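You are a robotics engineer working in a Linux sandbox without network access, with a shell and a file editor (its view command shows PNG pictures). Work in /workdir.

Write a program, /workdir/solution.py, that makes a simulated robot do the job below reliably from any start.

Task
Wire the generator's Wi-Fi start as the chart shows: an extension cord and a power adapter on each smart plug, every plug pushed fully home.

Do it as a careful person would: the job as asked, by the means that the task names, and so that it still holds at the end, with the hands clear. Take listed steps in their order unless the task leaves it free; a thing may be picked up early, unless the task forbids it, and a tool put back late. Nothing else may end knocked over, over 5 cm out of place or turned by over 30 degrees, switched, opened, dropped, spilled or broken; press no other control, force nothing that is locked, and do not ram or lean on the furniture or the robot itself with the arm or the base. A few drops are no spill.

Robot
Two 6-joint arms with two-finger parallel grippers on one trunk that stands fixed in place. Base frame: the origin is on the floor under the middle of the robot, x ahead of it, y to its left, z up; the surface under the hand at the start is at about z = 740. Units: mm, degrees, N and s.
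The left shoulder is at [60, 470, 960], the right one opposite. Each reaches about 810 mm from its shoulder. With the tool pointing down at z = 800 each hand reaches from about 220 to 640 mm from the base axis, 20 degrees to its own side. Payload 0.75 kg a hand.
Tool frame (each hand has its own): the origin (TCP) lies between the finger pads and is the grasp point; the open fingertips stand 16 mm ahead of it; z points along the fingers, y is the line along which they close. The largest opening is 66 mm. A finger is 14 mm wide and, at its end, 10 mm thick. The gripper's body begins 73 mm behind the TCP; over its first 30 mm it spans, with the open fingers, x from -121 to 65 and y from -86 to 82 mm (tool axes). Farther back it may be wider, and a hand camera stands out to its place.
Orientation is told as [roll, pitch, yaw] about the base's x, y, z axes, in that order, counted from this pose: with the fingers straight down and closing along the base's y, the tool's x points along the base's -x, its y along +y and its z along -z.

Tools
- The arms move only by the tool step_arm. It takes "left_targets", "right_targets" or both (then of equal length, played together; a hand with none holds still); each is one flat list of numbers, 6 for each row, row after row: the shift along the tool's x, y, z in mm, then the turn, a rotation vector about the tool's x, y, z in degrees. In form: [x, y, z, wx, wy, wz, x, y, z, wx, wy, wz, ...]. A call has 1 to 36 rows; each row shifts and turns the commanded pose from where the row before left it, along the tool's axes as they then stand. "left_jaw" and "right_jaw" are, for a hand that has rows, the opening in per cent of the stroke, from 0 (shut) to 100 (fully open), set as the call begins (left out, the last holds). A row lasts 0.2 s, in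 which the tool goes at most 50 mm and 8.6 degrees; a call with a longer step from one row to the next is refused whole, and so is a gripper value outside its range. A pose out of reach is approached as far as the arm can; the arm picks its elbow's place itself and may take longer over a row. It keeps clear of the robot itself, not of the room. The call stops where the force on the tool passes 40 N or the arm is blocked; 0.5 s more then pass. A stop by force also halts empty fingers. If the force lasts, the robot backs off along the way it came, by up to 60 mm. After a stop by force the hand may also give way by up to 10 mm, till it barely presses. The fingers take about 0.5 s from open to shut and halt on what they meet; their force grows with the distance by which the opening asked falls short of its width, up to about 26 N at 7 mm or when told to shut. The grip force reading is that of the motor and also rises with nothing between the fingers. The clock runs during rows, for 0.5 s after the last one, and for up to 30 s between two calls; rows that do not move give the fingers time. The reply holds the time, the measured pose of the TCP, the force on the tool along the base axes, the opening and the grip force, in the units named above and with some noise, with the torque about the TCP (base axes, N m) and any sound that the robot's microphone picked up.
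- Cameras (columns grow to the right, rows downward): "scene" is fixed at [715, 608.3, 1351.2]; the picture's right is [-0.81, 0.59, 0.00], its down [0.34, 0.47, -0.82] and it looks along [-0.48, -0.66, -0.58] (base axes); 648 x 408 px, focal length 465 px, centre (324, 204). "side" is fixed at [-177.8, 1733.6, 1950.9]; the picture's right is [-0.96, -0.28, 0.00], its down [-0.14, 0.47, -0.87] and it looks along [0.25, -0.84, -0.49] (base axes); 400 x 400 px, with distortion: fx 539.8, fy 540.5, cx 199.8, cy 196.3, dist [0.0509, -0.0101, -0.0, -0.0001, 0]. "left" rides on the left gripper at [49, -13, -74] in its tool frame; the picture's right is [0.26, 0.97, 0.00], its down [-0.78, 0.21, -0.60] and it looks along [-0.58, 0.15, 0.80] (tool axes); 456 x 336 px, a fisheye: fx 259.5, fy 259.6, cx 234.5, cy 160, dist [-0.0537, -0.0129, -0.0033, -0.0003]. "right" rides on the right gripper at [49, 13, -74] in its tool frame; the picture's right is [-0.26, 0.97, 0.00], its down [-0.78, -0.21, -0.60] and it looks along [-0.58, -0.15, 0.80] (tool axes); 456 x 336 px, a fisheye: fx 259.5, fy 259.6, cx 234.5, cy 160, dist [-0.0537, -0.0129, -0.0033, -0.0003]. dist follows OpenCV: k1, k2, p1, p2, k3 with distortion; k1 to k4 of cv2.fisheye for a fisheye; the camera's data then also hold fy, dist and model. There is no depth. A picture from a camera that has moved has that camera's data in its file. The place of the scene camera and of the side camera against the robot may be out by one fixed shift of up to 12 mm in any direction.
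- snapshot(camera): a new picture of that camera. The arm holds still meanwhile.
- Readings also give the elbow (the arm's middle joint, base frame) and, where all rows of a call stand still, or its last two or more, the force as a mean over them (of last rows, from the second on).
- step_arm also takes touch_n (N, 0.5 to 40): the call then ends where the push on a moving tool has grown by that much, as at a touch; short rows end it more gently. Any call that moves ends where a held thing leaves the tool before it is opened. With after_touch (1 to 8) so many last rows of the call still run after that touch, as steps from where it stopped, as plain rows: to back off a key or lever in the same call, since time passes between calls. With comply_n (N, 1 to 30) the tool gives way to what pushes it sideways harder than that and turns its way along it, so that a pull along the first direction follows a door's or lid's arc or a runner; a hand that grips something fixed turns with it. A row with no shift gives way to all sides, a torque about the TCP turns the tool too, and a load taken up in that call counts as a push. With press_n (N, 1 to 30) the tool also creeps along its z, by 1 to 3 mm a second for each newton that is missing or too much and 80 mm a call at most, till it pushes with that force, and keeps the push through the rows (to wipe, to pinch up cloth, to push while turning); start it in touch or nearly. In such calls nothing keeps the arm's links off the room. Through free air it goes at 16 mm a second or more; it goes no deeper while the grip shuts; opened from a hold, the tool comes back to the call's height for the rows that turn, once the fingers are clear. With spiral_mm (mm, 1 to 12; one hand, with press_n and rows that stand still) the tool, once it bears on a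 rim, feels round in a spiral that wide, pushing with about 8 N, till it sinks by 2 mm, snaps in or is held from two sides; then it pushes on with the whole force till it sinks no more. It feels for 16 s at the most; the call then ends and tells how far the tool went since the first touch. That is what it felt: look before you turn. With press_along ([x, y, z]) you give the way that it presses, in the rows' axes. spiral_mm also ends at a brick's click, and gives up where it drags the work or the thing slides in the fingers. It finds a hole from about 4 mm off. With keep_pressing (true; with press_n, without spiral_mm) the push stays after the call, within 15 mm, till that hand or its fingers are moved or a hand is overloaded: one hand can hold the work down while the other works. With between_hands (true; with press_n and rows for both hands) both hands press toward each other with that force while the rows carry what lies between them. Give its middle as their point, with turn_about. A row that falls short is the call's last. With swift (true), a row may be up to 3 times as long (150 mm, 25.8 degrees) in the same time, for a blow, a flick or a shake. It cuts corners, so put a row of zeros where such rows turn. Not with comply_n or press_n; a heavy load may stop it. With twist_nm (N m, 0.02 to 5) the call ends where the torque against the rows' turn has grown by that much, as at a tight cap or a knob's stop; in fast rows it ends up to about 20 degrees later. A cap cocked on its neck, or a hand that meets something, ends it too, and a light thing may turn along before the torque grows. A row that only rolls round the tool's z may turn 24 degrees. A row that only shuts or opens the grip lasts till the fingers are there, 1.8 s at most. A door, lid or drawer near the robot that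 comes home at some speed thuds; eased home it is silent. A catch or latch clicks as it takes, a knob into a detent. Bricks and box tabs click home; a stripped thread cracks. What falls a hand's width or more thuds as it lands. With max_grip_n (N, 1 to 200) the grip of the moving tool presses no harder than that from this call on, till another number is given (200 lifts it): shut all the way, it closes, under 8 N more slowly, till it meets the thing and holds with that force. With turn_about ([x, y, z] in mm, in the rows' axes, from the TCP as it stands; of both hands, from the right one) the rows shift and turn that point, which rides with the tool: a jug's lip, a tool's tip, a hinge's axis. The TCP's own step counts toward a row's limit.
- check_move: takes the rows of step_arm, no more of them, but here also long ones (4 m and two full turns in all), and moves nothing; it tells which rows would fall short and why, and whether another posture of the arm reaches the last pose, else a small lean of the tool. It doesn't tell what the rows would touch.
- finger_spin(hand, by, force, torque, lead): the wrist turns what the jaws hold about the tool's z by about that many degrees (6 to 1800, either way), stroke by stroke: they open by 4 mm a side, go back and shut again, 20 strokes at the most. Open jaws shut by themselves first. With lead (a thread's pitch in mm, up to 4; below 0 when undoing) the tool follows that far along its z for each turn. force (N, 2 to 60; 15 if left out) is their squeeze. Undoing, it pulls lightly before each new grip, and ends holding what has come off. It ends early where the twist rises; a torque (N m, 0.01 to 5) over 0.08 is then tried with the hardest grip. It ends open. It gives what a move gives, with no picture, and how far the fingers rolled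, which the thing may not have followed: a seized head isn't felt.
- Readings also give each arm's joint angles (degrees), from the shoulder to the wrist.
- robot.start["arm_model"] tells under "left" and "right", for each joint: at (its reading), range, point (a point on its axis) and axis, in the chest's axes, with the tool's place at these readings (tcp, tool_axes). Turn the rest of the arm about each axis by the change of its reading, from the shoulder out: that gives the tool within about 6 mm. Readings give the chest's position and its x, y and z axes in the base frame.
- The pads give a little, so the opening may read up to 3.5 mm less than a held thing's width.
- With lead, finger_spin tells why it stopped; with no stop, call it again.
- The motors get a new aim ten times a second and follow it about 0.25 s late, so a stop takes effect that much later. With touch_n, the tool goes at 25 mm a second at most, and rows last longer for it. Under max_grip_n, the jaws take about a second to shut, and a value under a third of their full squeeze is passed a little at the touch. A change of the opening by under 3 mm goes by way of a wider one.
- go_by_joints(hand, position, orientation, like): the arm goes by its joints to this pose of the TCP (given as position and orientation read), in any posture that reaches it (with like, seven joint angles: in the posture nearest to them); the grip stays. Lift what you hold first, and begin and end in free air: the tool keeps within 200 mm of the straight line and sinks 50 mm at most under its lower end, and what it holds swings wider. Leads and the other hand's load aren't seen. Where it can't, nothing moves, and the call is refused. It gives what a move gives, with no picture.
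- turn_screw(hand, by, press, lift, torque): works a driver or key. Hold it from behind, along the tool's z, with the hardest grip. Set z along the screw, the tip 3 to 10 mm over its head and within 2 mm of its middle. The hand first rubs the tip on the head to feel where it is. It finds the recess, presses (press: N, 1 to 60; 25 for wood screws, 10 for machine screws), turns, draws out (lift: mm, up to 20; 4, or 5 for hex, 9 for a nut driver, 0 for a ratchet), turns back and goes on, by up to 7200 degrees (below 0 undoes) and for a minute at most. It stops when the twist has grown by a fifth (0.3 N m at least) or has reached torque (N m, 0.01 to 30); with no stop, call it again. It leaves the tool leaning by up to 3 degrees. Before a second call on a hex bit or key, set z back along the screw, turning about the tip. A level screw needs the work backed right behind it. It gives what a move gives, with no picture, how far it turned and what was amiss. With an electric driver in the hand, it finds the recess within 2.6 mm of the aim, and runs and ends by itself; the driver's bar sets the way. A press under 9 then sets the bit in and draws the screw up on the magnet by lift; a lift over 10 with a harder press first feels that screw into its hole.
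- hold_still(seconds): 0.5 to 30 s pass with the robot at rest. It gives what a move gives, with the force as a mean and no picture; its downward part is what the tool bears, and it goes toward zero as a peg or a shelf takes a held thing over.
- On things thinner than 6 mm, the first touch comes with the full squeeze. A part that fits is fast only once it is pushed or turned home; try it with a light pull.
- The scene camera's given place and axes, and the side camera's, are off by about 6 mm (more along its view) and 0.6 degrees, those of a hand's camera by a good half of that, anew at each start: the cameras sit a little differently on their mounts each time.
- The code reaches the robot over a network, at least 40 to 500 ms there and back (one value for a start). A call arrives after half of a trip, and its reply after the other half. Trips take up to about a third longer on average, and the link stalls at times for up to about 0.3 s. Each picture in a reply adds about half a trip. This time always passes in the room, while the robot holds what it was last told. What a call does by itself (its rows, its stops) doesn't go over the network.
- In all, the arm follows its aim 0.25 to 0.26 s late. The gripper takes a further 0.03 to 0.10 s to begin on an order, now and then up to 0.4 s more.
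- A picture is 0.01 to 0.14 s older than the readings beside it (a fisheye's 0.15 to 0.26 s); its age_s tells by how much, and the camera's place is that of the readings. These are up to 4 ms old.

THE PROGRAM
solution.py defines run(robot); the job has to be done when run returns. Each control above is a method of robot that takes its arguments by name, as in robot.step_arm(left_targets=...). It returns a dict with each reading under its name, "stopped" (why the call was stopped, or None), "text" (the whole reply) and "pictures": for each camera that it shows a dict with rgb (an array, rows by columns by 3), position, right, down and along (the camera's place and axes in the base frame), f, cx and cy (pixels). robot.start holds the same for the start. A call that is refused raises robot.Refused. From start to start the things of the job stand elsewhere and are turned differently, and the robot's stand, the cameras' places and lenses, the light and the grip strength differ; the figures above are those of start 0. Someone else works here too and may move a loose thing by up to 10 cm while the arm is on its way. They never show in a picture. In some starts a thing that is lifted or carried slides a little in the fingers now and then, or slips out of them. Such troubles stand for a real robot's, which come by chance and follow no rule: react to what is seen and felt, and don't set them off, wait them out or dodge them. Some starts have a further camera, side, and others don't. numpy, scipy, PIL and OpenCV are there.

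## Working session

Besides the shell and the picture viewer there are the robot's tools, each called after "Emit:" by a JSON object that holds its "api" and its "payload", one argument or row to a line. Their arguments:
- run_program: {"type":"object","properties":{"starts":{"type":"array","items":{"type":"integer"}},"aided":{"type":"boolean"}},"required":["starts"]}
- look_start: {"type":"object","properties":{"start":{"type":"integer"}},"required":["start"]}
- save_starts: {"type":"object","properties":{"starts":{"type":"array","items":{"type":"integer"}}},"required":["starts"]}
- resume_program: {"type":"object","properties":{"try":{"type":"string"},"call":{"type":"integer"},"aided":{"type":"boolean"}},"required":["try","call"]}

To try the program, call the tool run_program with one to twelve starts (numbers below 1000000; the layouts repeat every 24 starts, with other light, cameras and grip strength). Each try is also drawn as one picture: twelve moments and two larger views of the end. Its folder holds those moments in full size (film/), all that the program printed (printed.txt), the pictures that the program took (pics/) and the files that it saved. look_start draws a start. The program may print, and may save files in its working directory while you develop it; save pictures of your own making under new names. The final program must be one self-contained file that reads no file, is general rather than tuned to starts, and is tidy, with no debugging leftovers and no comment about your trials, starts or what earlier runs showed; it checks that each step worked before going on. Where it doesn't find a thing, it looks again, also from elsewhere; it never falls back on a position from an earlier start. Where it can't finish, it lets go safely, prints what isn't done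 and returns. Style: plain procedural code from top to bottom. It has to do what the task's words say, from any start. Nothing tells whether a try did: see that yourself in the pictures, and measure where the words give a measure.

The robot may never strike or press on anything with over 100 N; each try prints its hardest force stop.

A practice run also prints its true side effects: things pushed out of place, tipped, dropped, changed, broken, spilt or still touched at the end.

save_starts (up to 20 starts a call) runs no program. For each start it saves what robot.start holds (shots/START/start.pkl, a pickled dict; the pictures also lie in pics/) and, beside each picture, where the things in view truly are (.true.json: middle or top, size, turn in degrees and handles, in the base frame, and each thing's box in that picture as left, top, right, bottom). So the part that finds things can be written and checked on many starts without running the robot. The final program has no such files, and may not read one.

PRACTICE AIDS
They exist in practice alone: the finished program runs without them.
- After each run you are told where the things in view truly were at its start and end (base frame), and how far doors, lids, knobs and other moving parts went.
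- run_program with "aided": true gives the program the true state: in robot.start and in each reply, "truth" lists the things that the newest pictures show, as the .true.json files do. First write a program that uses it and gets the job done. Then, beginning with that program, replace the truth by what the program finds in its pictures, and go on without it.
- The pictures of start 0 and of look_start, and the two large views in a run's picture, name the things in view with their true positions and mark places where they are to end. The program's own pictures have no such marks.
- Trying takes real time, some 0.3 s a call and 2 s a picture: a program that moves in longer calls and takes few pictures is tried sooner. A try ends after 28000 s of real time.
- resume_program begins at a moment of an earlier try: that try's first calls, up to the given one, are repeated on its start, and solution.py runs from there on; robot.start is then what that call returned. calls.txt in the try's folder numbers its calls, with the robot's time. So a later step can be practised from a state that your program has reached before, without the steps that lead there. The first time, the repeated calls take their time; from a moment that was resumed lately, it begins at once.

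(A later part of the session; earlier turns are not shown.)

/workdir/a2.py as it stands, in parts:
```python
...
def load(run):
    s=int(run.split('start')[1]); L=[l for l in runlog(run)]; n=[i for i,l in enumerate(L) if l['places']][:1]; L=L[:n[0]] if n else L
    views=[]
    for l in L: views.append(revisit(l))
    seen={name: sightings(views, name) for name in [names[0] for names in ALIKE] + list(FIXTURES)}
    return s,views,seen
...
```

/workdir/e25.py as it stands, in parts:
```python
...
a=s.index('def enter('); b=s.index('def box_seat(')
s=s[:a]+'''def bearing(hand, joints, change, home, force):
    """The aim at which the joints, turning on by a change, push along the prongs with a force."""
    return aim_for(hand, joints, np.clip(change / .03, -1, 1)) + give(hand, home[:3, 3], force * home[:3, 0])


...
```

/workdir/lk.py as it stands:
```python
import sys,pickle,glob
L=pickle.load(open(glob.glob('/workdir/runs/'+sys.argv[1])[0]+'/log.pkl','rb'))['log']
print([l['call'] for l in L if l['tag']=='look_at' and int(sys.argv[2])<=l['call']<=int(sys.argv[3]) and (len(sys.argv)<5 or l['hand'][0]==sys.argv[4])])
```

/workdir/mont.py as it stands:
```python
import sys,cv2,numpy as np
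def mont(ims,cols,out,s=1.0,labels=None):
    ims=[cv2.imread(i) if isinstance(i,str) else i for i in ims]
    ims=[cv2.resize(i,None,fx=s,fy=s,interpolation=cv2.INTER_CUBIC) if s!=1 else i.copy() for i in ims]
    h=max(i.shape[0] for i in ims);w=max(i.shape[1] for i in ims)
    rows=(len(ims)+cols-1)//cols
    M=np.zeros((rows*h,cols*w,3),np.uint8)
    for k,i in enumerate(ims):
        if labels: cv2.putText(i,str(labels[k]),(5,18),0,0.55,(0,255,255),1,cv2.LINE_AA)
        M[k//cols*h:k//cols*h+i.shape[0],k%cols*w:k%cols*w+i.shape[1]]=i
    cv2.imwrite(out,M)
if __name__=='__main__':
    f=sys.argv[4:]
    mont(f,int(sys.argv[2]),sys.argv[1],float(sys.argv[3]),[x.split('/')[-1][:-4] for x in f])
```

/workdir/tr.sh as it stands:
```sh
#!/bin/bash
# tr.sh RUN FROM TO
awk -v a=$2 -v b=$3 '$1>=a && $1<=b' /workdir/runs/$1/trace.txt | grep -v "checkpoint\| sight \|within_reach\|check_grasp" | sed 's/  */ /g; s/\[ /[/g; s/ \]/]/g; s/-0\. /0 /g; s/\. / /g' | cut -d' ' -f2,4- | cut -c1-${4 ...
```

```bash
cd /workdir && for r in 031_start34 037_start58 038_start106 041_start130 042_start154; do echo == $r; grep -n -E "join|lay_down|put_down|glance left green|TROUBLE|take (left|right) green" runs/$r/trace.txt | awk -F: '{print $2}' | cut -c1-110 | head -48; done 2>&1 | grep -v "glance left green smart" | head -230
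```

```text
== 031_start34
  57   184      put_down right [ 422. -189.  746.]/109
  90   246  join green smart plug 180 START adapter [-37.   0.   0.]/0
 107   283    take left green smart plug G((-18.5, 5.1) f180 s0 t32) True
 141   342   lay_down left
 141   342    put_down left [407. -48. 756.]/89
 145   350  join green socket 0 green smart plug [0. 0. 0.]/180
 145   350     glance left green socket [308.3 231.7 750.5] 0 200
 150   362    take right green smart plug G((-18.5, 5.1) f0 s0 t35) True
 159   379      glance left green socket [308.9 225.7 750.5] 0 200
 161   381    take left green socket G((-14, 0) f0 s0 t32) True
 204   462   glance left green plug [371.3 197.4 748.5]
 209   490   lay_down right
 209   490    put_down right [318.  79. 756.]/61
 213   502  join red smart plug 180 STOP adapter [-37.   0.   0.]/0
 229   555     put_down right [522.  11. 756.]/111
 248   606      put_down right [ 491. -149.  755.]/79
 312   722   lay_down left
 312   722    put_down left [481. -17. 756.]/87
 316   730  join orange socket 0 red smart plug [0. 0. 0.]/180
 327   756     put_down left [527. 114. 750.]/-19
 419   936   lay_down right
 419   936    put_down right [489.   9. 756.]/86
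 437   979      put_down left [494. 206. 750.]/4
 483  1078      glance left green plug [404.8  56.8 750.5] 0 200
 485  1084      glance left green plug [404.8  56.8 750.5] -50 270
 487  1088      glance left green plug [344.8 126.8 750.5] 0 250
 489  1094      glance left green plug [344.8 -13.2 750.5] 0 250
 491  1097      glance left green plug [474.8  56.8 750.5] -90 250
 493  1104      glance left green plug [320.   0. 740.] 0 280
 495  1111      glance left green plug [320. 170. 740.] 0 280
 497  1116      glance left green plug [320. 340. 740.] 0 280
 499  1119      glance left green plug [500.   0. 740.] 0 280
 501  1124      glance left green plug [500. 170. 740.] 0 280
 503  1130      glance left green plug [500. 340. 740.] 0 280
 523  1184      TROUBLE the green plug is nowhere to be seen
 524  1186      glance left green plug [404.8  56.8 750.5] 0 200
 526  1189      glance left green plug [404.8  56.8 750.5] -50 270
 528  1194      glance left green plug [344.8 126.8 750.5] 0 250
 530  1200      glance left green plug [344.8 -13.2 750.5] 0 250
 532  1203      glance left green plug [474.8  56.8 750.5] -90 250
 534  1210      glance left green plug [320.   0. 740.] 0 280
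 536  1218      glance left green plug [320. 170. 740.] 0 280
 538  1223      glance left green plug [320. 340. 740.] 0 280
 540  1226      glance left green plug [500.   0. 740.] 0 280
 542  1230      glance left green plug [500. 170. 740.] 0 280
 544  1237      glance left green plug [500. 340. 740.] 0 280
== 037_start58
  97   264      put_down right [ 422. -189.  746.]/109
 131   331  join green smart plug 180 START adapter [-37.   0.   0.]/0
 148   367    take left green smart plug G((-18.5, 5.1) f180 s0 t32) True
 202   460   lay_down left
 202   460    put_down left [439. -17. 756.]/74
 206   469  join green socket 0 green smart plug [0. 0. 0.]/180
 206   469     glance left green socket [308.  229.7 750.5] 0 200
 211   480    take right green smart plug G((-18.5, 5.1) f0 s0 t35) True
 222   502      glance left green socket [308.3 225.8 750.5] 0 200
 224   504      glance left green socket [308.3 225.8 750.5] -50 270
 226   508    take left green socket G((-14, 0) f0 s0 t35) True
 265   585   glance left green plug [584.7 247.6 752.7]
 268   594   lay_down right
 268   594    put_down right [362. 146. 756.]/98
 272   605  join red smart plug 180 STOP adapter [-37.   0.   0.]/0
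 285   641     put_down right [521.   9. 756.]/111
 302   684      put_down right [ 491. -150.  755.]/79
 359   797   lay_down left
 359   797    put_down left [468.  10. 756.]/102
 363   806  join orange socket 0 red smart plug [0. 0. 0.]/180
 427   924   lay_down right
 427   924    put_down right [466.  75. 756.]/88
 441   959      put_down left [513. 159. 750.]/-70
 454   994      put_down left [494. 202. 750.]/-58
 497  1087     glance left green plug [416.  123.7 750.5] 0 200
 499  1090     glance left green plug [416.  123.7 750.5] -50 270
 510  1116     put_down left [516.  98. 756.]/92
 514  1124      glance left green plug [425.  149.1 752. ] 0 200
 516  1131      take left green plug G((-75, 0) f180 s0 t0) False
 518  1140        TROUBLE the green plug is not where it was
 524  1157     glance left green plug [426.1 150.7 757.1] 0 200
 526  1160      glance left green plug [425.6 150.8 755.8] 0 200
 528  1162      take left green plug G((-75, 0) f0 s0 t35) False
 537  1181      put_down left [321. 199. 750.]/-113
 541  1192      glance left green plug [325.1 209.7 752.8] 0 200
 543  1194    take left green plug G((-14, 0) f0 s0 t35) True
 549  1207     TROUBLE something is in the way at the green plug
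 555  1219     glance left green plug [334.9 217.4 753.9] 0 200
 557  1223      glance left green plug [332.1 217.7 750.5] 0 200
 559  1225      take left green plug G((-40, 0) f0 s0 t12) False
 566  1240      put_down left [283. 270. 750.]/-142
 570  1249      glance left green plug [291.5 277.  751.2] 0 200
 572  1252    take left green plug G((-14, 0) f0 s0 t35) True
 578  1264     TROUBLE something is in the way at the green plug
 584  1277     glance left green plug [291.2 274.3 756.3] 0 200
 586  1281      glance left green plug [291.  271.4 755.7] 0 200
== 038_start106
  31    83     TROUBLE the START barrel has shifted in the fingers
  33    86   lay_down right
  33    86    put_down right [ 482. -380.  746.]/-175
 132   270       put_down right [ 424. -189.  746.]/110
 150   300     TROUBLE the STOP barrel has shifted in the fingers
 152   304   lay_down right
 152   304    put_down right [ 444. -230.  746.]/116
 168   331     TROUBLE the STOP barrel has shifted in the fingers
 170   334   lay_down right
 170   334    put_down right [ 442. -260.  746.]/121
 185   362       put_down right [ 443. -260.  746.]/106
 200   388     TROUBLE the STOP barrel has shifted in the fingers
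 202   392   lay_down right
 202   392    put_down right [ 422. -301.  746.]/135
 207   402  join green smart plug 180 START adapter [-37.   0.   0.]/0
 223   430    take left green smart plug G((-18.5, 5.1) f180 s0 t32) True
 260   487   lay_down left
 260   487    put_down left [411. -48. 756.]/89
 264   494  join green socket 0 green smart plug [0. 0. 0.]/180
 264   494     glance left green socket [306.7 230.7 750.5] 0 200
 269   504    take right green smart plug G((-18.5, 5.1) f0 s0 t35) True
 287   535     TROUBLE the hand does not settle over the green smart plug
 291   543  join green socket 0 green smart plug [0. 0. 0.]/180
 291   543     glance left green socket [309.9 226.5 750.5] 0 200
 296   551    take right green smart plug G((-18.5, 5.1) f0 s0 t35) True
 306   567      glance left green socket [310.  226.5 750.5] 0 200
 308   568    take left green socket G((-14, 0) f0 s0 t32) True
 383   677   glance left green plug [370.2 198.1 753.3]
 386   684   lay_down right
 386   684    put_down right [313.  76. 756.]/109
 391   697  join red smart plug 180 STOP adapter [-37.   0.   0.]/0
 406   734      put_down right [523.   9. 756.]/110
 427   781       put_down right [ 494. -149.  755.]/79
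 485   878   lay_down left
 485   878    put_down left [482. -18. 756.]/101
 489   886  join orange socket 0 red smart plug [0. 0. 0.]/180
 552   989   lay_down right
 552   989    put_down right [436.  59. 756.]/101
 560  1004      TROUBLE the STOP barrel is not where it was
 576  1035       put_down right [ 384. -302.  746.]/-131
 593  1067     TROUBLE the STOP barrel has shifted in the fingers
 595  1070   lay_down right
 595  1070    put_down right [ 388. -348.  746.]/43
 681  1231       put_down left [529.  98. 750.]/-57
 734  1329     glance left green plug [277.4 150.2 750.5] 0 200
 736  1332      glance left green plug [283.1 153.6 750.5] 0 200
== 041_start130
  58   136       put_down right [ 424. -190.  746.]/109
  89   195  join green smart plug 180 START adapter [-37.   0.   0.]/0
 106   228    take left green smart plug G((-18.5, 5.1) f180 s0 t32) True
 143   287   lay_down left
 143   287    put_down left [408. -47. 756.]/90
 147   295  join green socket 0 green smart plug [0. 0. 0.]/180
 147   295     glance left green socket [308.6 227.9 750.5] 0 200
 152   305    take right green smart plug G((-18.5, 5.1) f0 s0 t35) True
 161   319      glance left green socket [309.7 225.3 750.5] 0 200
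 163   321    take left green socket G((-14, 0) f0 s0 t32) True
 200   388   glance left green plug [371.9 191.6 747.8]
 201   392   lay_down right
 201   392    put_down right [320. 124. 756.]/111
 205   403  join red smart plug 180 STOP adapter [-37.   0.   0.]/0
 220   441      put_down right [522.   9. 756.]/110
 239   484       put_down right [ 492. -151.  755.]/79
 274   551     TROUBLE the hand does not settle over the red smart plug
 276   555   lay_down right
 276   555    put_down right [ 474. -192.  755.]/79
 284   573  join red smart plug 180 STOP adapter [-37.   0.   0.]/0
 338   669   lay_down left
 338   669    put_down left [468.   1. 756.]/102
 342   677  join orange socket 0 red smart plug [0. 0. 0.]/180
 353   700      put_down left [461. 144. 750.]/-82
 411   807   lay_down right
 411   807    put_down right [451.  66. 756.]/87
 427   841       put_down left [541.  88. 750.]/-61
 465   914     glance left green plug [387.4 151.1 750.5] 0 200
 467   917     glance left green plug [387.4 151.1 750.5] -50 270
 480   944     put_down left [495.  61. 756.]/89
 484   952      glance left green plug [397.2 114.2 752.4] 0 200
 488   962        take left green smart plug G((-18.5, 5.1) f0 s0 t12) False
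 497   984        put_down left [318. 119. 756.]/68
 502  1000      glance left green plug [398.7 119.6 754.9] 0 200
 504  1002    take left green plug G((-14, 0) f0 s0 t35) True
 510  1013     TROUBLE something is in the way at the green plug
 516  1025     glance left green plug [397.8 110.7 754.6] 0 200
 518  1027      glance left green plug [395.5 112.2 752.4] 0 200
 520  1030    take left green plug G((-14, 0) f0 s0 t35) True
 526  1040     TROUBLE something is in the way at the green plug
 532  1052     glance left green plug [395.9 112.5 754.4] 0 200
 534  1054      glance left green plug [392.8 112.7 752.3] 0 200
 536  1057    take left green plug G((-14, 0) f0 s0 t35) True
 542  1067     TROUBLE something is in the way at the green plug
 548  1079     glance left green plug [393.3 113.1 754.6] 0 200
== 042_start154
  57   141       put_down right [ 424. -189.  746.]/109
  88   202  join green smart plug 180 START adapter [-37.   0.   0.]/0
 105   238    take left green smart plug G((-18.5, 5.1) f180 s0 t32) True
 150   318   lay_down left
 150   318    put_down left [408. -47. 756.]/89
 154   326  join green socket 0 green smart plug [0. 0. 0.]/180
 154   326     glance left green socket [310.3 229.3 750.5] 0 200
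 156   330     glance left green socket [310.3 229.3 750.5] -50 270
 161   342    take right green smart plug G((-18.5, 5.1) f0 s0 t35) True
 174   367      glance left green socket [309.6 227.  750.5] 0 200
 176   369      glance left green socket [309.6 227.  750.5] -50 270
 178   373    take left green socket G((-14, 0) f0 s0 t35) True
 216   441   glance left green plug [359.1 159.5 747.6]
 221   466   lay_down right
 221   466    put_down right [315.  78. 756.]/110
 225   478  join red smart plug 180 STOP adapter [-37.   0.   0.]/0
 238   514      put_down right [522.   9. 756.]/111
 255   559       put_down right [ 493. -149.  755.]/79
 313   674   lay_down left
 313   674    put_down left [473.   9. 756.]/102
 317   683  join orange socket 0 red smart plug [0. 0. 0.]/180
 326   704      put_down left [495. 112. 750.]/-75
 390   837   lay_down right
 390   837    put_down right [466.  36. 756.]/103
 441   961     glance left green plug [356.9 115.9 750.5] 0 200
 443   965     glance left green plug [356.9 115.9 750.5] -50 270
 445   969     glance left green plug [296.9 185.9 750.5] 0 250
 447   973     glance left green plug [296.9  45.9 750.5] 0 250
 449   976     glance left green plug [426.9 115.9 750.5] -90 250
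 451   980     glance left green plug [320.   0. 740.] 0 280
 453   985     glance left green plug [320. 170. 740.] 0 280
 455   989     glance left green plug [320. 340. 740.] 0 280
 457   992     glance left green plug [450.   0. 740.] 0 280
 459   997     glance left green plug [450. 170. 740.] 0 280
 461  1001     glance left green plug [450. 340. 740.] 0 280
 463  1005     glance left green plug [580.   0. 740.] 0 280
 463  1005     glance left green plug [580. 170. 740.] 0 280
 465  1008     glance left green plug [580. 340. 740.] 0 280
 471  1026      glance left green plug [371.1  81.  750.5] 0 200
 473  1030      glance left green plug [371.1  81.  750.5] -50 270
 475  1034      glance left green plug [311.1 151.  750.5] 0 250
 477  1038      glance left green plug [311.1  11.  750.5] 0 250
```

```bash
cd /workdir && python3 lk.py 042_start154 154 330 l; python3 lk.py 038_start106 380 500 l;  python3 lk.py 041_start130 190 360 l; python3 lk.py 037_start58 260 380 l; cat > s67.py <<'E'
import sys,subprocess,cv2,numpy as np
out=[]
for run,calls in zip(sys.argv[1::2],sys.argv[2::2]):
    subprocess.run(['python3','show.py',run,calls,'1','(0,0,456,336)','nodots']); im=cv2.imread('v/a.png'); out.append(np.pad(im,((0,0),(0,1824-im.shape[1]),(0,0))))
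cv2.imwrite('v/a.png',np.vstack(out))
E
```

```text
[156, 158, 176, 178, 219, 228, 245, 274, 319]
[385, 394, 413, 447, 491]
[208, 227, 256, 286, 300, 344, 359]
[267, 275, 292, 321, 365]
```

```bash
cd /workdir && ./tr.sh 042_start154 178 200 130 | grep -v ' fit '| head -30; python3 - <<'E'
import pickle
for r,a,b in (('042_start154',178,230),('038_start106',305,400),('041_start130',160,210),('037_start58',225,280)):
    L=pickle.load(open(f'/workdir/runs/{r}/log.pkl','rb'))['log']
    print(r,[(l['call'],l['hand'][0],l['tag'][:6]) for l in L if a<=l['call']<=b and l['tag']!='measure'])
E
```

```text
178 take left green socket G((-14, 0) f0 s0 t35) True
181 run_up miss [2.3 -1.5 -1 -0.2 0.4 0.]
183 run_up miss [0.5 0.3 0.5 0 0.2 -0.1]
185 before shutting: miss (base) [0 -0.6 0.5] F [-1.8 1 2.1]
187 opening 20.6
188 pads [-14.9 -1.9 0.3] lean 35
188 meeting green socket [0 0 0.]/180
188 meet [319 174 796.]/-140 [291 98 798.]/40
191 insert right green socket [0 0 0.]/180
192 pads [-17.2 5 -0.7] lean 35
193 pads [-15.2 -1.3 0.1] lean 34
196 pair [0.75, 0.83, 0.63, 0.33] dX [-2.5 0.3 -0.1 -0.3 0.3 -0.1] slip [0 0 0.1 0 -0.1 0.] [0.1 -0.2 0.1 0.6 -0.1 -0.4]
196 pair [0.75, 0.73, 0.62, 0.54] dX [-2.5 0.5 0.2 0.2 0.2 0.8] slip [0 0 -0.1 0.1 0.1 0.] [0.2 -0.6 0.1 -0.1 -0.3 -1.6]
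196 pair [0.75, 0.97, 0.64, 0.36] dX [-2.4 0.2 -0.1 -0.8 0.6 -1.2] slip [0 0 0.2 -0.1 -0.3 -0.] [0 0.4 0.1 1.4 0 0.7]
196 pair [0.75, 0.85, 0.64, 0.15] dX [-1.3 0.4 2.1 -0.9 -0.1 -0.4] slip [0 0 0.1 -0.1 -0.2 0.] [0 0.1 0 0.8 0.1 0.3]
196 pair [0.75, 0.28, 0.64, 0.06] dX [0.1 0.3 -0.4 0.4 0.2 -0.5] slip [0 0 0 0 -0.1 0.] [0 -0.1 -0.1 -0.4 0.2 0.2]
196 pair [0.75, 0.22, 0.63, 0.69] dX [-2.5 3.7 0.3 -0.2 0.3 0.3] slip [0 0 0 0 0 0.] [0.1 -0.4 0.1 0.5 -0.2 -0.7]
196 pair [0.75, 0.96, 0.64, 0.36] dX [-2.4 0.2 -0.2 -1.1 0.6 -1.] slip [0 0 0.2 -0.1 -0.2 -0.] [0 0.4 0 1.3 0 0.8]
196 tips [-15.4 -5.2 -5.] ang [-1.5 1.3 1.]
196 enter right green socket [0 0 0.]/180 [10 0 16.]/1
197 run_up miss [-4.7 3.4 1.7 -0.5 -0.7 -0.]
199 pair [0.76, 0.62, 0.65, 0.63] dX [-2.5 -0.1 0.8 -0.8 -1.2 0.] slip [0 0 -0.1 0.1 0.1 0.] [0.1 -0.4 -0.2 -0.2 0.3 -0.8]
199 tips [-8.8 -4 -5.6] ang [-1.2 -0.5 -0.3]
200 run_up miss [-2.1 0.9 -0.1 -0.2 -0.2 0.]
042_start154 [(178, 'l', 'look_a'), (180, 'l', 'sight'), (182, 'l', 'sight'), (184, 'l', 'sight'), (188, 'l', 'check_'), (192, 'r', 'check_'), (193, 'l', 'check_'), (219, 'l', 'look_a'), (228, 'l', 'look_a')]
038_start106 [(305, 'r', 'check_'), (308, 'l', 'look_a'), (310, 'l', 'sight'), (312, 'l', 'sight'), (314, 'l', 'sight'), (316, 'l', 'sight'), (320, 'l', 'check_'), (324, 'r', 'check_'), (325, 'l', 'check_'), (385, 'l', 'look_a'), (394, 'l', 'look_a'), (397, 'r', 'look_a'), (399, 'r', 'sight')]
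041_start130 [(160, 'r', 'check_'), (163, 'l', 'look_a'), (165, 'l', 'sight'), (167, 'l', 'sight'), (171, 'l', 'check_'), (175, 'r', 'check_'), (176, 'l', 'check_'), (208, 'l', 'look_a')]
037_start58 [(226, 'l', 'look_a'), (228, 'l', 'sight'), (230, 'l', 'sight'), (232, 'l', 'sight'), (236, 'l', 'check_'), (240, 'r', 'check_'), (241, 'l', 'check_'), (267, 'l', 'look_a'), (275, 'l', 'look_a'), (278, 'r', 'look_a'), (280, 'r', 'sight')]
```

```bash
cd /workdir && python3 s67.py 042_start154 '[158,178,219,228]' 038_start106 '[308,385,394,413]' 041_start130 '[163,208,344,359]' 037_start58 '[226,267,275,365]'
```

```text
(no output)
```

View /workdir/v/a.png

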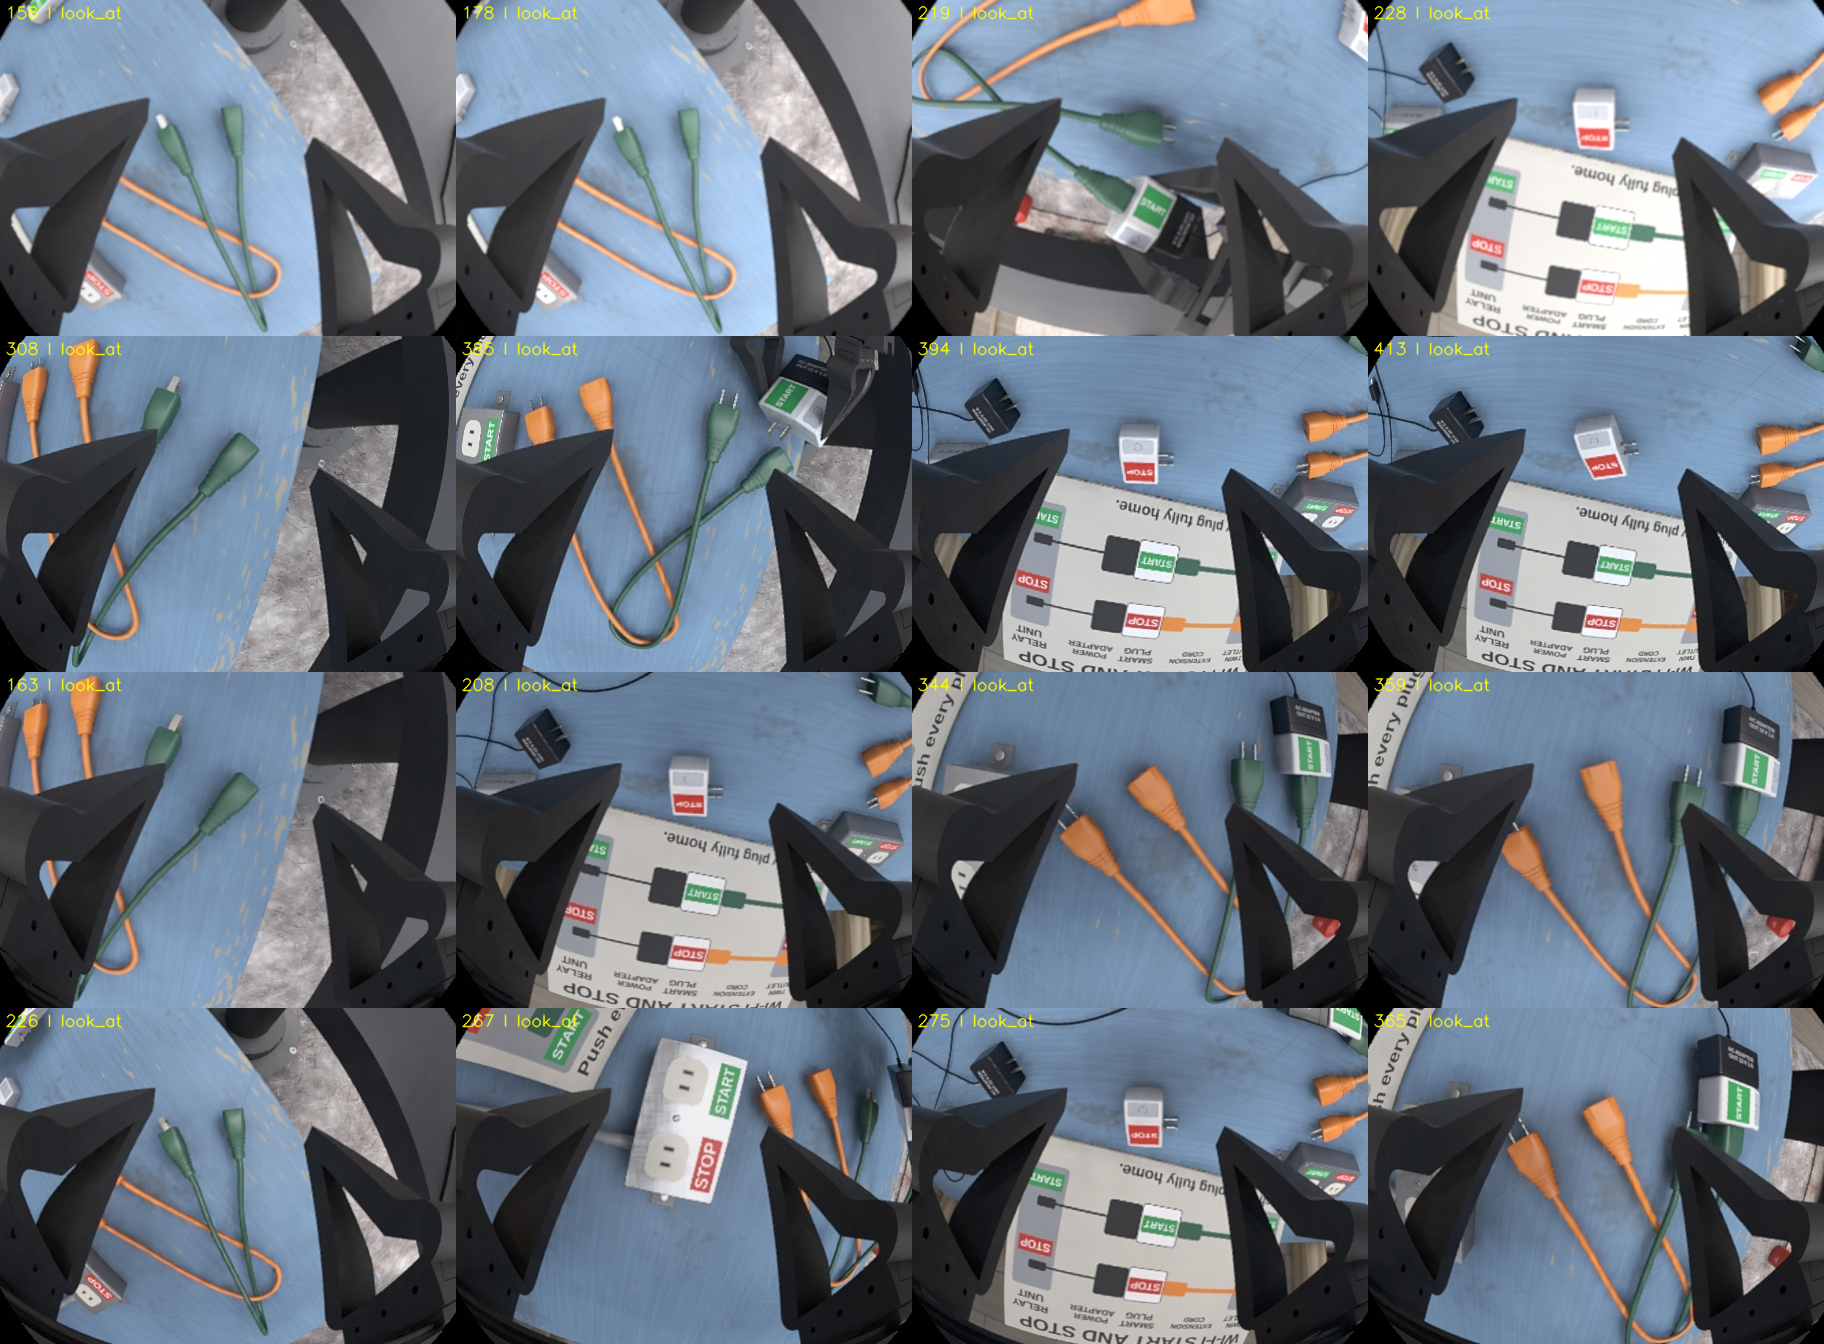

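```bash
cd /workdir && python3 - <<'E'
import cv2,numpy as np
ims=[cv2.resize(cv2.imread(f'shots/{s}/pics/000_scene.png'),None,fx=1.4,fy=1.4,interpolation=cv2.INTER_CUBIC) for s in (0,16)]
import glob
ims2=[cv2.resize(cv2.imread(sorted(glob.glob(f'runs/{r}/film/*'))[-1]),ims[0].shape[1::-1]) for r in ('042_start144','042_start160')]
cv2.imwrite('v/a.png',np.vstack([np.hstack(ims),np.hstack(ims2)]))
E
ls runs/042_start144/film; for r in $(ls -d runs/03[5-9]* runs/04*); do s=${r##*start}; s=${s%%_*}; l=$((s%24)); if [ $l = 0 -o $l = 16 ]; then echo == $r $l $(tail -1 $r/printed.txt | cut -c1-60); grep -E "join (green|orange) socket|put_down|TROUBLE|plug_into_box (gr|or)|take left (green|orange) (plug|socket)" $r/trace.txt | cut -c1-90 | sed -n '/join green socket/,$p' | head -22; fi; done
```

```text
00_0s.png
01_55s.png
02_96s.png
03_160s.png
04_253s.png
05_395s.png
06_545s.png
07_762s.png
08_947s.png
09_1168s.png
10_1371s.png
11_1677s.png
== runs/035_start40 16
== runs/036_start48 0 Everything is plugged in.
 158   318  join green socket 0 green smart plug [0. 0. 0.]/180
 160   320     take left green socket G((-75, 0) f180 s-12 t-35) False
 169   342     put_down left [280. 228. 750.]/-111
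 193   396    take left green socket G((-14, 0) f0 s0 t35) True
 233   471    put_down right [312.  13. 756.]/108
 252   520     put_down right [459. -41. 756.]/112
 271   563      put_down right [ 430. -151.  755.]/91
 336   682    put_down left [493.   1. 756.]/99
 340   690  join orange socket 0 red smart plug [0. 0. 0.]/180
 342   692     take left orange socket G((-14, 0) f180 s0 t0) False
 349   709     put_down left [448.  31. 750.]/-66
 355   724     take left orange socket G((-14, 0) f180 s0 t0) False
 362   743     put_down left [369. 233. 750.]/-61
 368   759     take left orange socket G((-14, 0) f0 s0 t-24) False
 377   777     put_down left [406. 193. 750.]/-68
 398   815    take left orange socket G((-14, 0) f0 s0 t35) True
 447   892    put_down right [396. 126. 756.]/75
 451   900  plug_into_box orange plug outlet STOP
 477   958       put_down left [312.  -0. 756.]/79
 490   987    take left orange plug G((-14, 0) f0 s0 t35) True
 522  1044  plug_into_box green plug outlet START
 538  1081     put_down right [408.  19. 756.]/74
== runs/037_start64 16 Everything is plugged in.
 150   356  join green socket 0 green smart plug [0. 0. 0.]/180
 152   359     take left green socket G((-75, 0) f180 s0 t0) False
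 159   379     put_down left [279. 116. 750.]/-103
 180   427    take left green socket G((-14, 0) f0 s0 t35) True
 218   500    put_down right [463.  22. 756.]/90
 239   578      put_down right [426. -79. 756.]/87
 258   630     put_down right [553.  48. 756.]/113
 319   768    put_down left [ 312. -114.  756.]/102
 323   780  join orange socket 0 red smart plug [0. 0. 0.]/180
 341   816    take left orange socket G((-14, 0) f0 s0 t32) True
 378   898    put_down right [318. -84. 756.]/90
 382   907  plug_into_box orange plug outlet STOP
 385   914    take left orange plug G((-14, 0) f0 s4 t35) True
 416   982  plug_into_box green plug outlet START
 429  1018     put_down left [527. 144. 756.]/101
 435  1033      take left green plug G((-40, 0) f180 s0 t-35) False
 442  1051      put_down left [362. -10. 750.]/-91
 445  1058        TROUBLE stopped in row 1 (left hand): the force on the tool passed its l
 449  1071  plug_into_box green plug outlet START
 467  1110       put_down right [310. -15. 750.]/-97
 484  1160      put_down right [439.   3. 750.]/-66
 491  1183    take left green plug G((-14, 0) f0 s0 t35) True
== runs/038_start112 16 Everything is plugged in.
 158   330  join green socket 0 green smart plug [0. 0. 0.]/180
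 160   333      take left green socket G((-14, 0) f0 s0 t0) False
 169   351      put_down left [301. 174. 750.]/-88
 192   390    take left green socket G((-14, 0) f0 s0 t35) True
 234   453    put_down right [465.  47. 756.]/78
 253   514       put_down left [504. 109. 756.]/77
 272   566      put_down right [470. -35. 756.]/113
 334   676    put_down left [435. -69. 756.]/99
 338   686  join orange socket 0 red smart plug [0. 0. 0.]/180
 356   717    take left orange socket G((-14, 0) f0 s0 t35) True
 391   776    put_down right [448. -75. 756.]/78
 395   786  plug_into_box orange plug outlet STOP
 407   817        TROUBLE something is in the way at the orange plug
 411   829  plug_into_box orange plug outlet STOP
 425   872        put_down right [ 481. -121.  756.]/89
 445   929       put_down right [ 332. -119.  750.]/-96
 452   945    take left orange plug G((-14, 0) f0 s0 t35) True
 484  1003  plug_into_box green plug outlet START
 529  1102     TROUBLE the red smart plug is nowhere to be seen
 532  1107       take left green plug G((13, 0) f0 s0 t-43) False
 541  1126       put_down left [398. 141. 750.]/-115
 547  1138    take left green plug G((-14, 0) f0 s0 t32) True
== runs/042_start144 0
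 226   444  join green socket 0 green smart plug [0. 0. 0.]/180
 228   446      take left green socket G((-14, 0) f0 s-12 t24) False
 237   463      put_down left [253. 130. 750.]/-141
 261   508    take left green socket G((-14, 0) f0 s0 t35) True
 299   583    put_down right [414.  -6. 756.]/63
 317   629      put_down right [328. 137. 756.]/82
 337   673       put_down right [ 428. -153.  755.]/92
 400   770    put_down left [292. -56. 756.]/88
 404   781  join orange socket 0 red smart plug [0. 0. 0.]/180
 454   888     TROUBLE the orange socket is nowhere to be seen
 455   889  join orange socket 0 red smart plug [0. 0. 0.]/180
 505   996     TROUBLE the orange socket is nowhere to be seen
 506   997  join orange socket 0 red smart plug [0. 0. 0.]/180
 556  1101     TROUBLE the orange socket is nowhere to be seen
 557  1102  join orange socket 0 red smart plug [0. 0. 0.]/180
 607  1212     TROUBLE the orange socket is nowhere to be seen
 608  1213  join orange socket 0 red smart plug [0. 0. 0.]/180
 658  1322     TROUBLE the orange socket is nowhere to be seen
 659  1324  join orange socket 0 red smart plug [0. 0. 0.]/180
 709  1434     TROUBLE the orange socket is nowhere to be seen
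 710  1435  join orange socket 0 red smart plug [0. 0. 0.]/180
 760  1544     TROUBLE the orange socket is nowhere to be seen
== runs/042_start160 16 Not plugged in: orange plug.
 145   340  join green socket 0 green smart plug [0. 0. 0.]/180
 147   344      take left green socket G((-14, 0) f180 s0 t0) False
 154   364      put_down left [302. 115. 750.]/-88
 174   408    take left green socket G((-14, 0) f0 s0 t35) True
 209   476    put_down right [ 327. -118.  756.]/75
 229   532      put_down right [513.   7. 756.]/114
 288   659    put_down left [479. -24. 756.]/102
 292   668  join orange socket 0 red smart plug [0. 0. 0.]/180
 294   671      take left orange socket G((-14, 0) f0 s0 t0) False
 301   686      put_down left [290. -33. 750.]/-93
 323   731    take left orange socket G((-14, 0) f0 s0 t35) True
 356   796    put_down right [ 308. -271.  756.]/89
 361   810  plug_into_box orange plug outlet STOP
 399   940        put_down right [ 470. -137.  750.]/-87
 418  1006       put_down right [ 422. -115.  750.]/-92
 435  1081        put_down right [407.  51. 756.]/86
 454  1171        put_down right [481. -79. 750.]/-57
 472  1252        put_down left [323. 100. 756.]/73
 490  1336        put_down right [409. -69. 750.]/-69
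 497  1362     TROUBLE the orange plug is out of reach
 499  1369  plug_into_box orange plug outlet STOP
 503  1406        take left green plug G((-14, 0) f0 s0 t35) False
```

View /workdir/v/a.png

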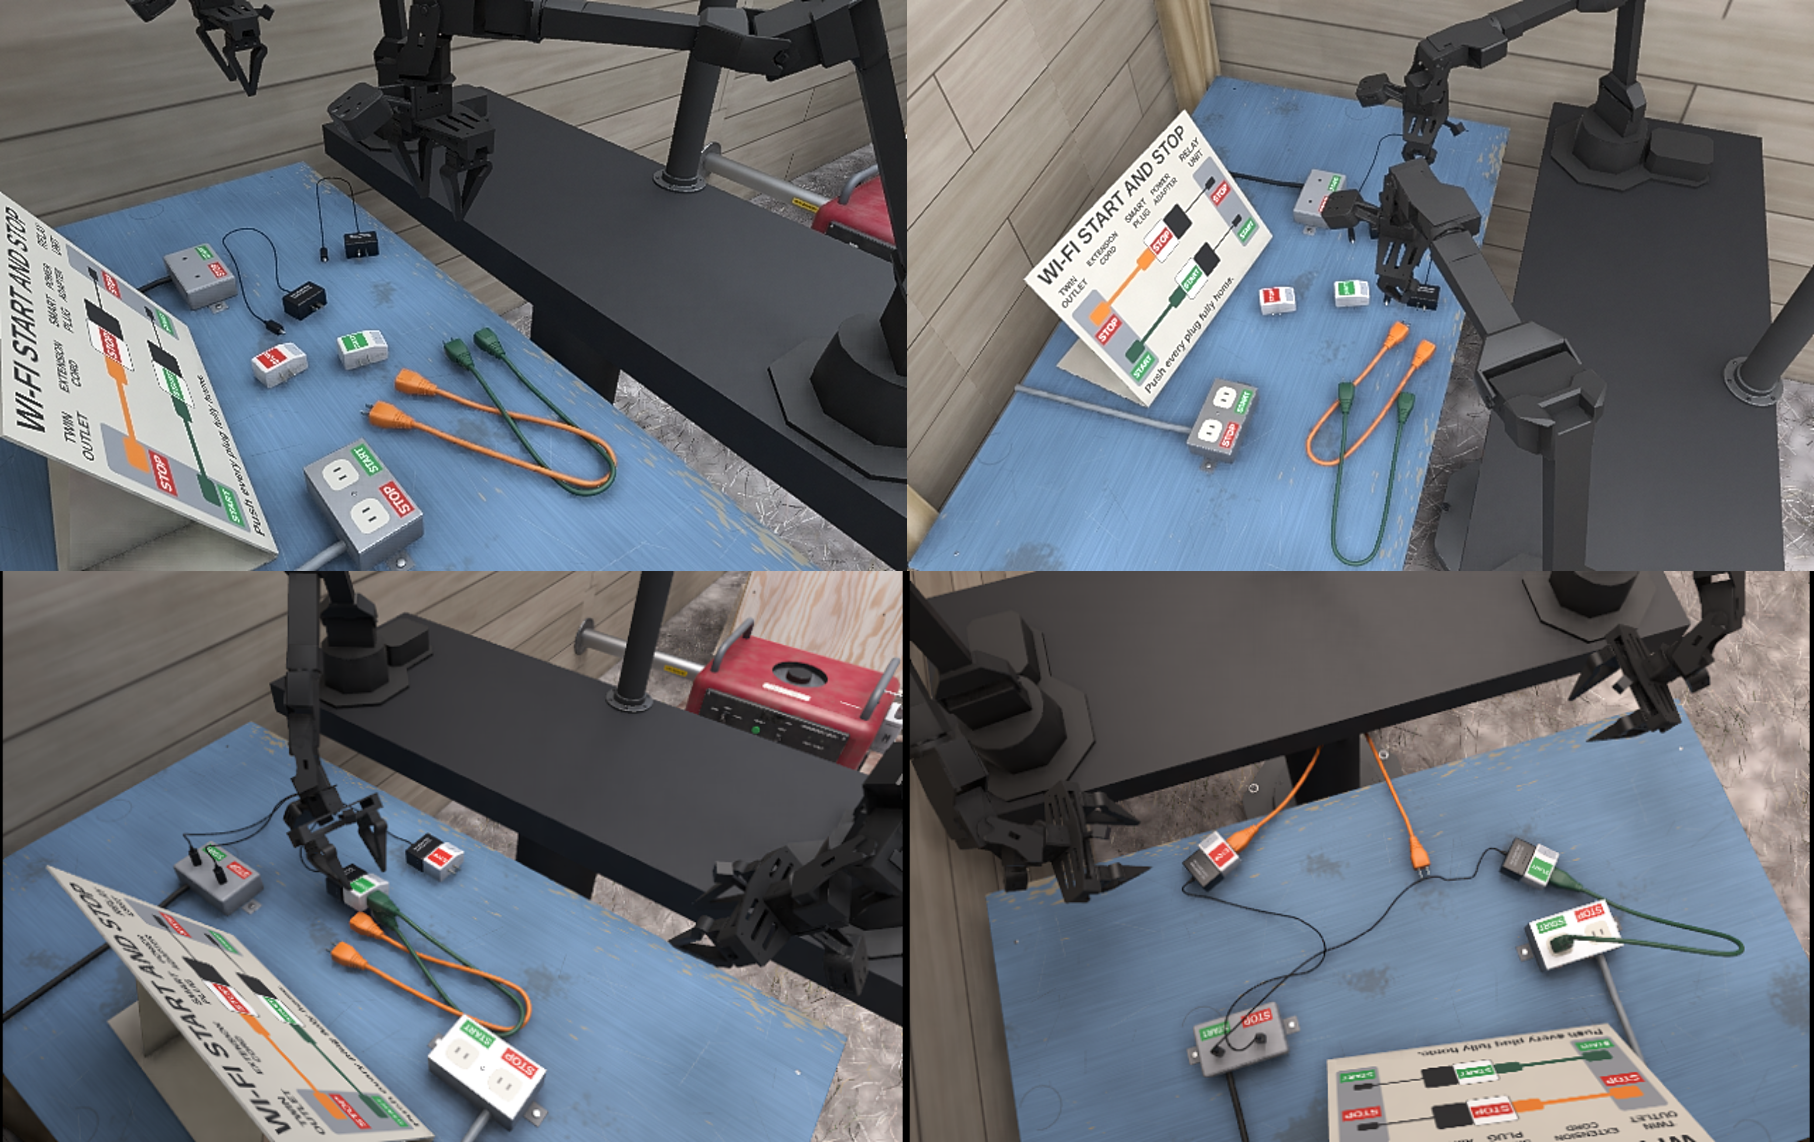

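```bash
cd /workdir && cat s63.py; cat ed.py; cat mk.sh t.py; cat sm.sh
```

```text
exec(open('off.py').read())
import re
run,call=sys.argv[1],int(sys.argv[2])
L=pickle.load(open(glob.glob('runs/'+run)[0]+'/log.pkl','rb'))['log']
l=[x for x in L if x['call']==call][0]; nx=[x for x in L if x['call']>call][0]
fake(0); ROBOT['reply']=l['reply']; ARMS.update(l['arms']); PLACES.clear(); PLACES.update(l['places']); SEATS.update(l['seats'])
for a in ARMS.values(): a['hold']=a['hold'] and Grasp(*a['hold'])
CORDS.update({c:np.unpackbits(m)[:GRID[...,0].size].reshape(GRID.shape[:2])>0 for c,m in nx['cords'].items()})
EDGES.update(near=PLACES['outlet'][0,3]-345,left=PLACES['outlet'][1,3]+338)
hand='right'; name,grasp=ARMS[hand]['holds'],ARMS[hand]['hold']
note_place(name,held_pose(hand))
if len(sys.argv)>3: PLACES[loose_twins(name)[0]]=pose((*eval(sys.argv[3])[:2],750),(0,0,eval(sys.argv[3])[2]))
print({n:(T[:2,3].round().tolist(),round(heading(T))) for n,T in PLACES.items() if ' ' in n and 'barrel' not in n})
room, body = obstacles([name]), load_points(name)
W=[(other,out_of_the_way(name, other, later)) for other in loose_others(name) for taker, later in next_grasps(other) if grasp_ease(taker, other, PLACES[other], later, obstacles([name, other])) > .15]
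tows = [towing(name, plug) for plug in loose_twins(name)]
hanging = max(overhang(name, PLACES[name]) + 10, 40); n=0; rej={}
for way,T in places_near(name,PLACES[name],(0,15,-15,30,-30,45,-45)):
    placed=carry(T,body); gap=clearance(placed,room)
    why='gap' if gap<=8 else 'edge' if placed[:,0].min()<=EDGES['near']+7 else 'hang' if overhang(name,T)>=hanging else 'ease' if grasp_ease(hand,name,T,grasp,room)<=.15 else ''
    if why: rej[why]=rej.get(why,0)+1; continue
    parts=(way,4*max(30-gap,0),1.5*backing(name,T),300*crosses(name,T),120*sum(1-t(T) for t in tows),70*sum(not w(T) for _,w in W))
    n+=1
    if n<12 or sum(parts)<best: print(T[:2,3].round(),round(heading(T)),np.round(parts).astype(int),int(sum(parts)),[o for o,w in W if not w(T)],rej if n==1 else '')
    best=min(sum(parts),best) if n>1 else sum(parts)
    if way>best: break
cv2.imwrite('v/%s.png'%run[-3:],topview(PLACES,.7,[(cord_points([name]),(200,0,0))]))
def edit(name,*pairs):
    p='/workdir/'+name if '.' in name else __import__('glob').glob(f'/workdir/src/{name}_*.py')[0]; s=open(p).read()
    for a,b in zip(pairs[::2],pairs[1::2]):
        assert s.count(a)==1,(p,s.count(a),a); s=s.replace(a,b)
    open(p,'w').write(s)
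#!/bin/bash
# no arguments: the final program; else the sources with the given development files
cd /workdir; cat src/*.py "$@" > solution.py; python3 -m py_compile solution.py
run = developing(run)
#!/bin/bash
# summary of a run's traces
for d in /workdir/runs/$1_start*; do echo "== $(basename $d) $(tail -1 $d/trace.txt | sed 's/  */ /g') | $(grep -c 'heard: snap' $d/trace.txt) snaps | $(tail -1 $d/printed.txt | cut -c1-120)"; grep "TROUBLE\|heard: pop\|heard: thud" $d/trace.txt | sed 's/  */ /g; s/TROUBLE //' | cut -d' ' -f2,4- | cut -c1-80 | head -${2:-8}; done
```

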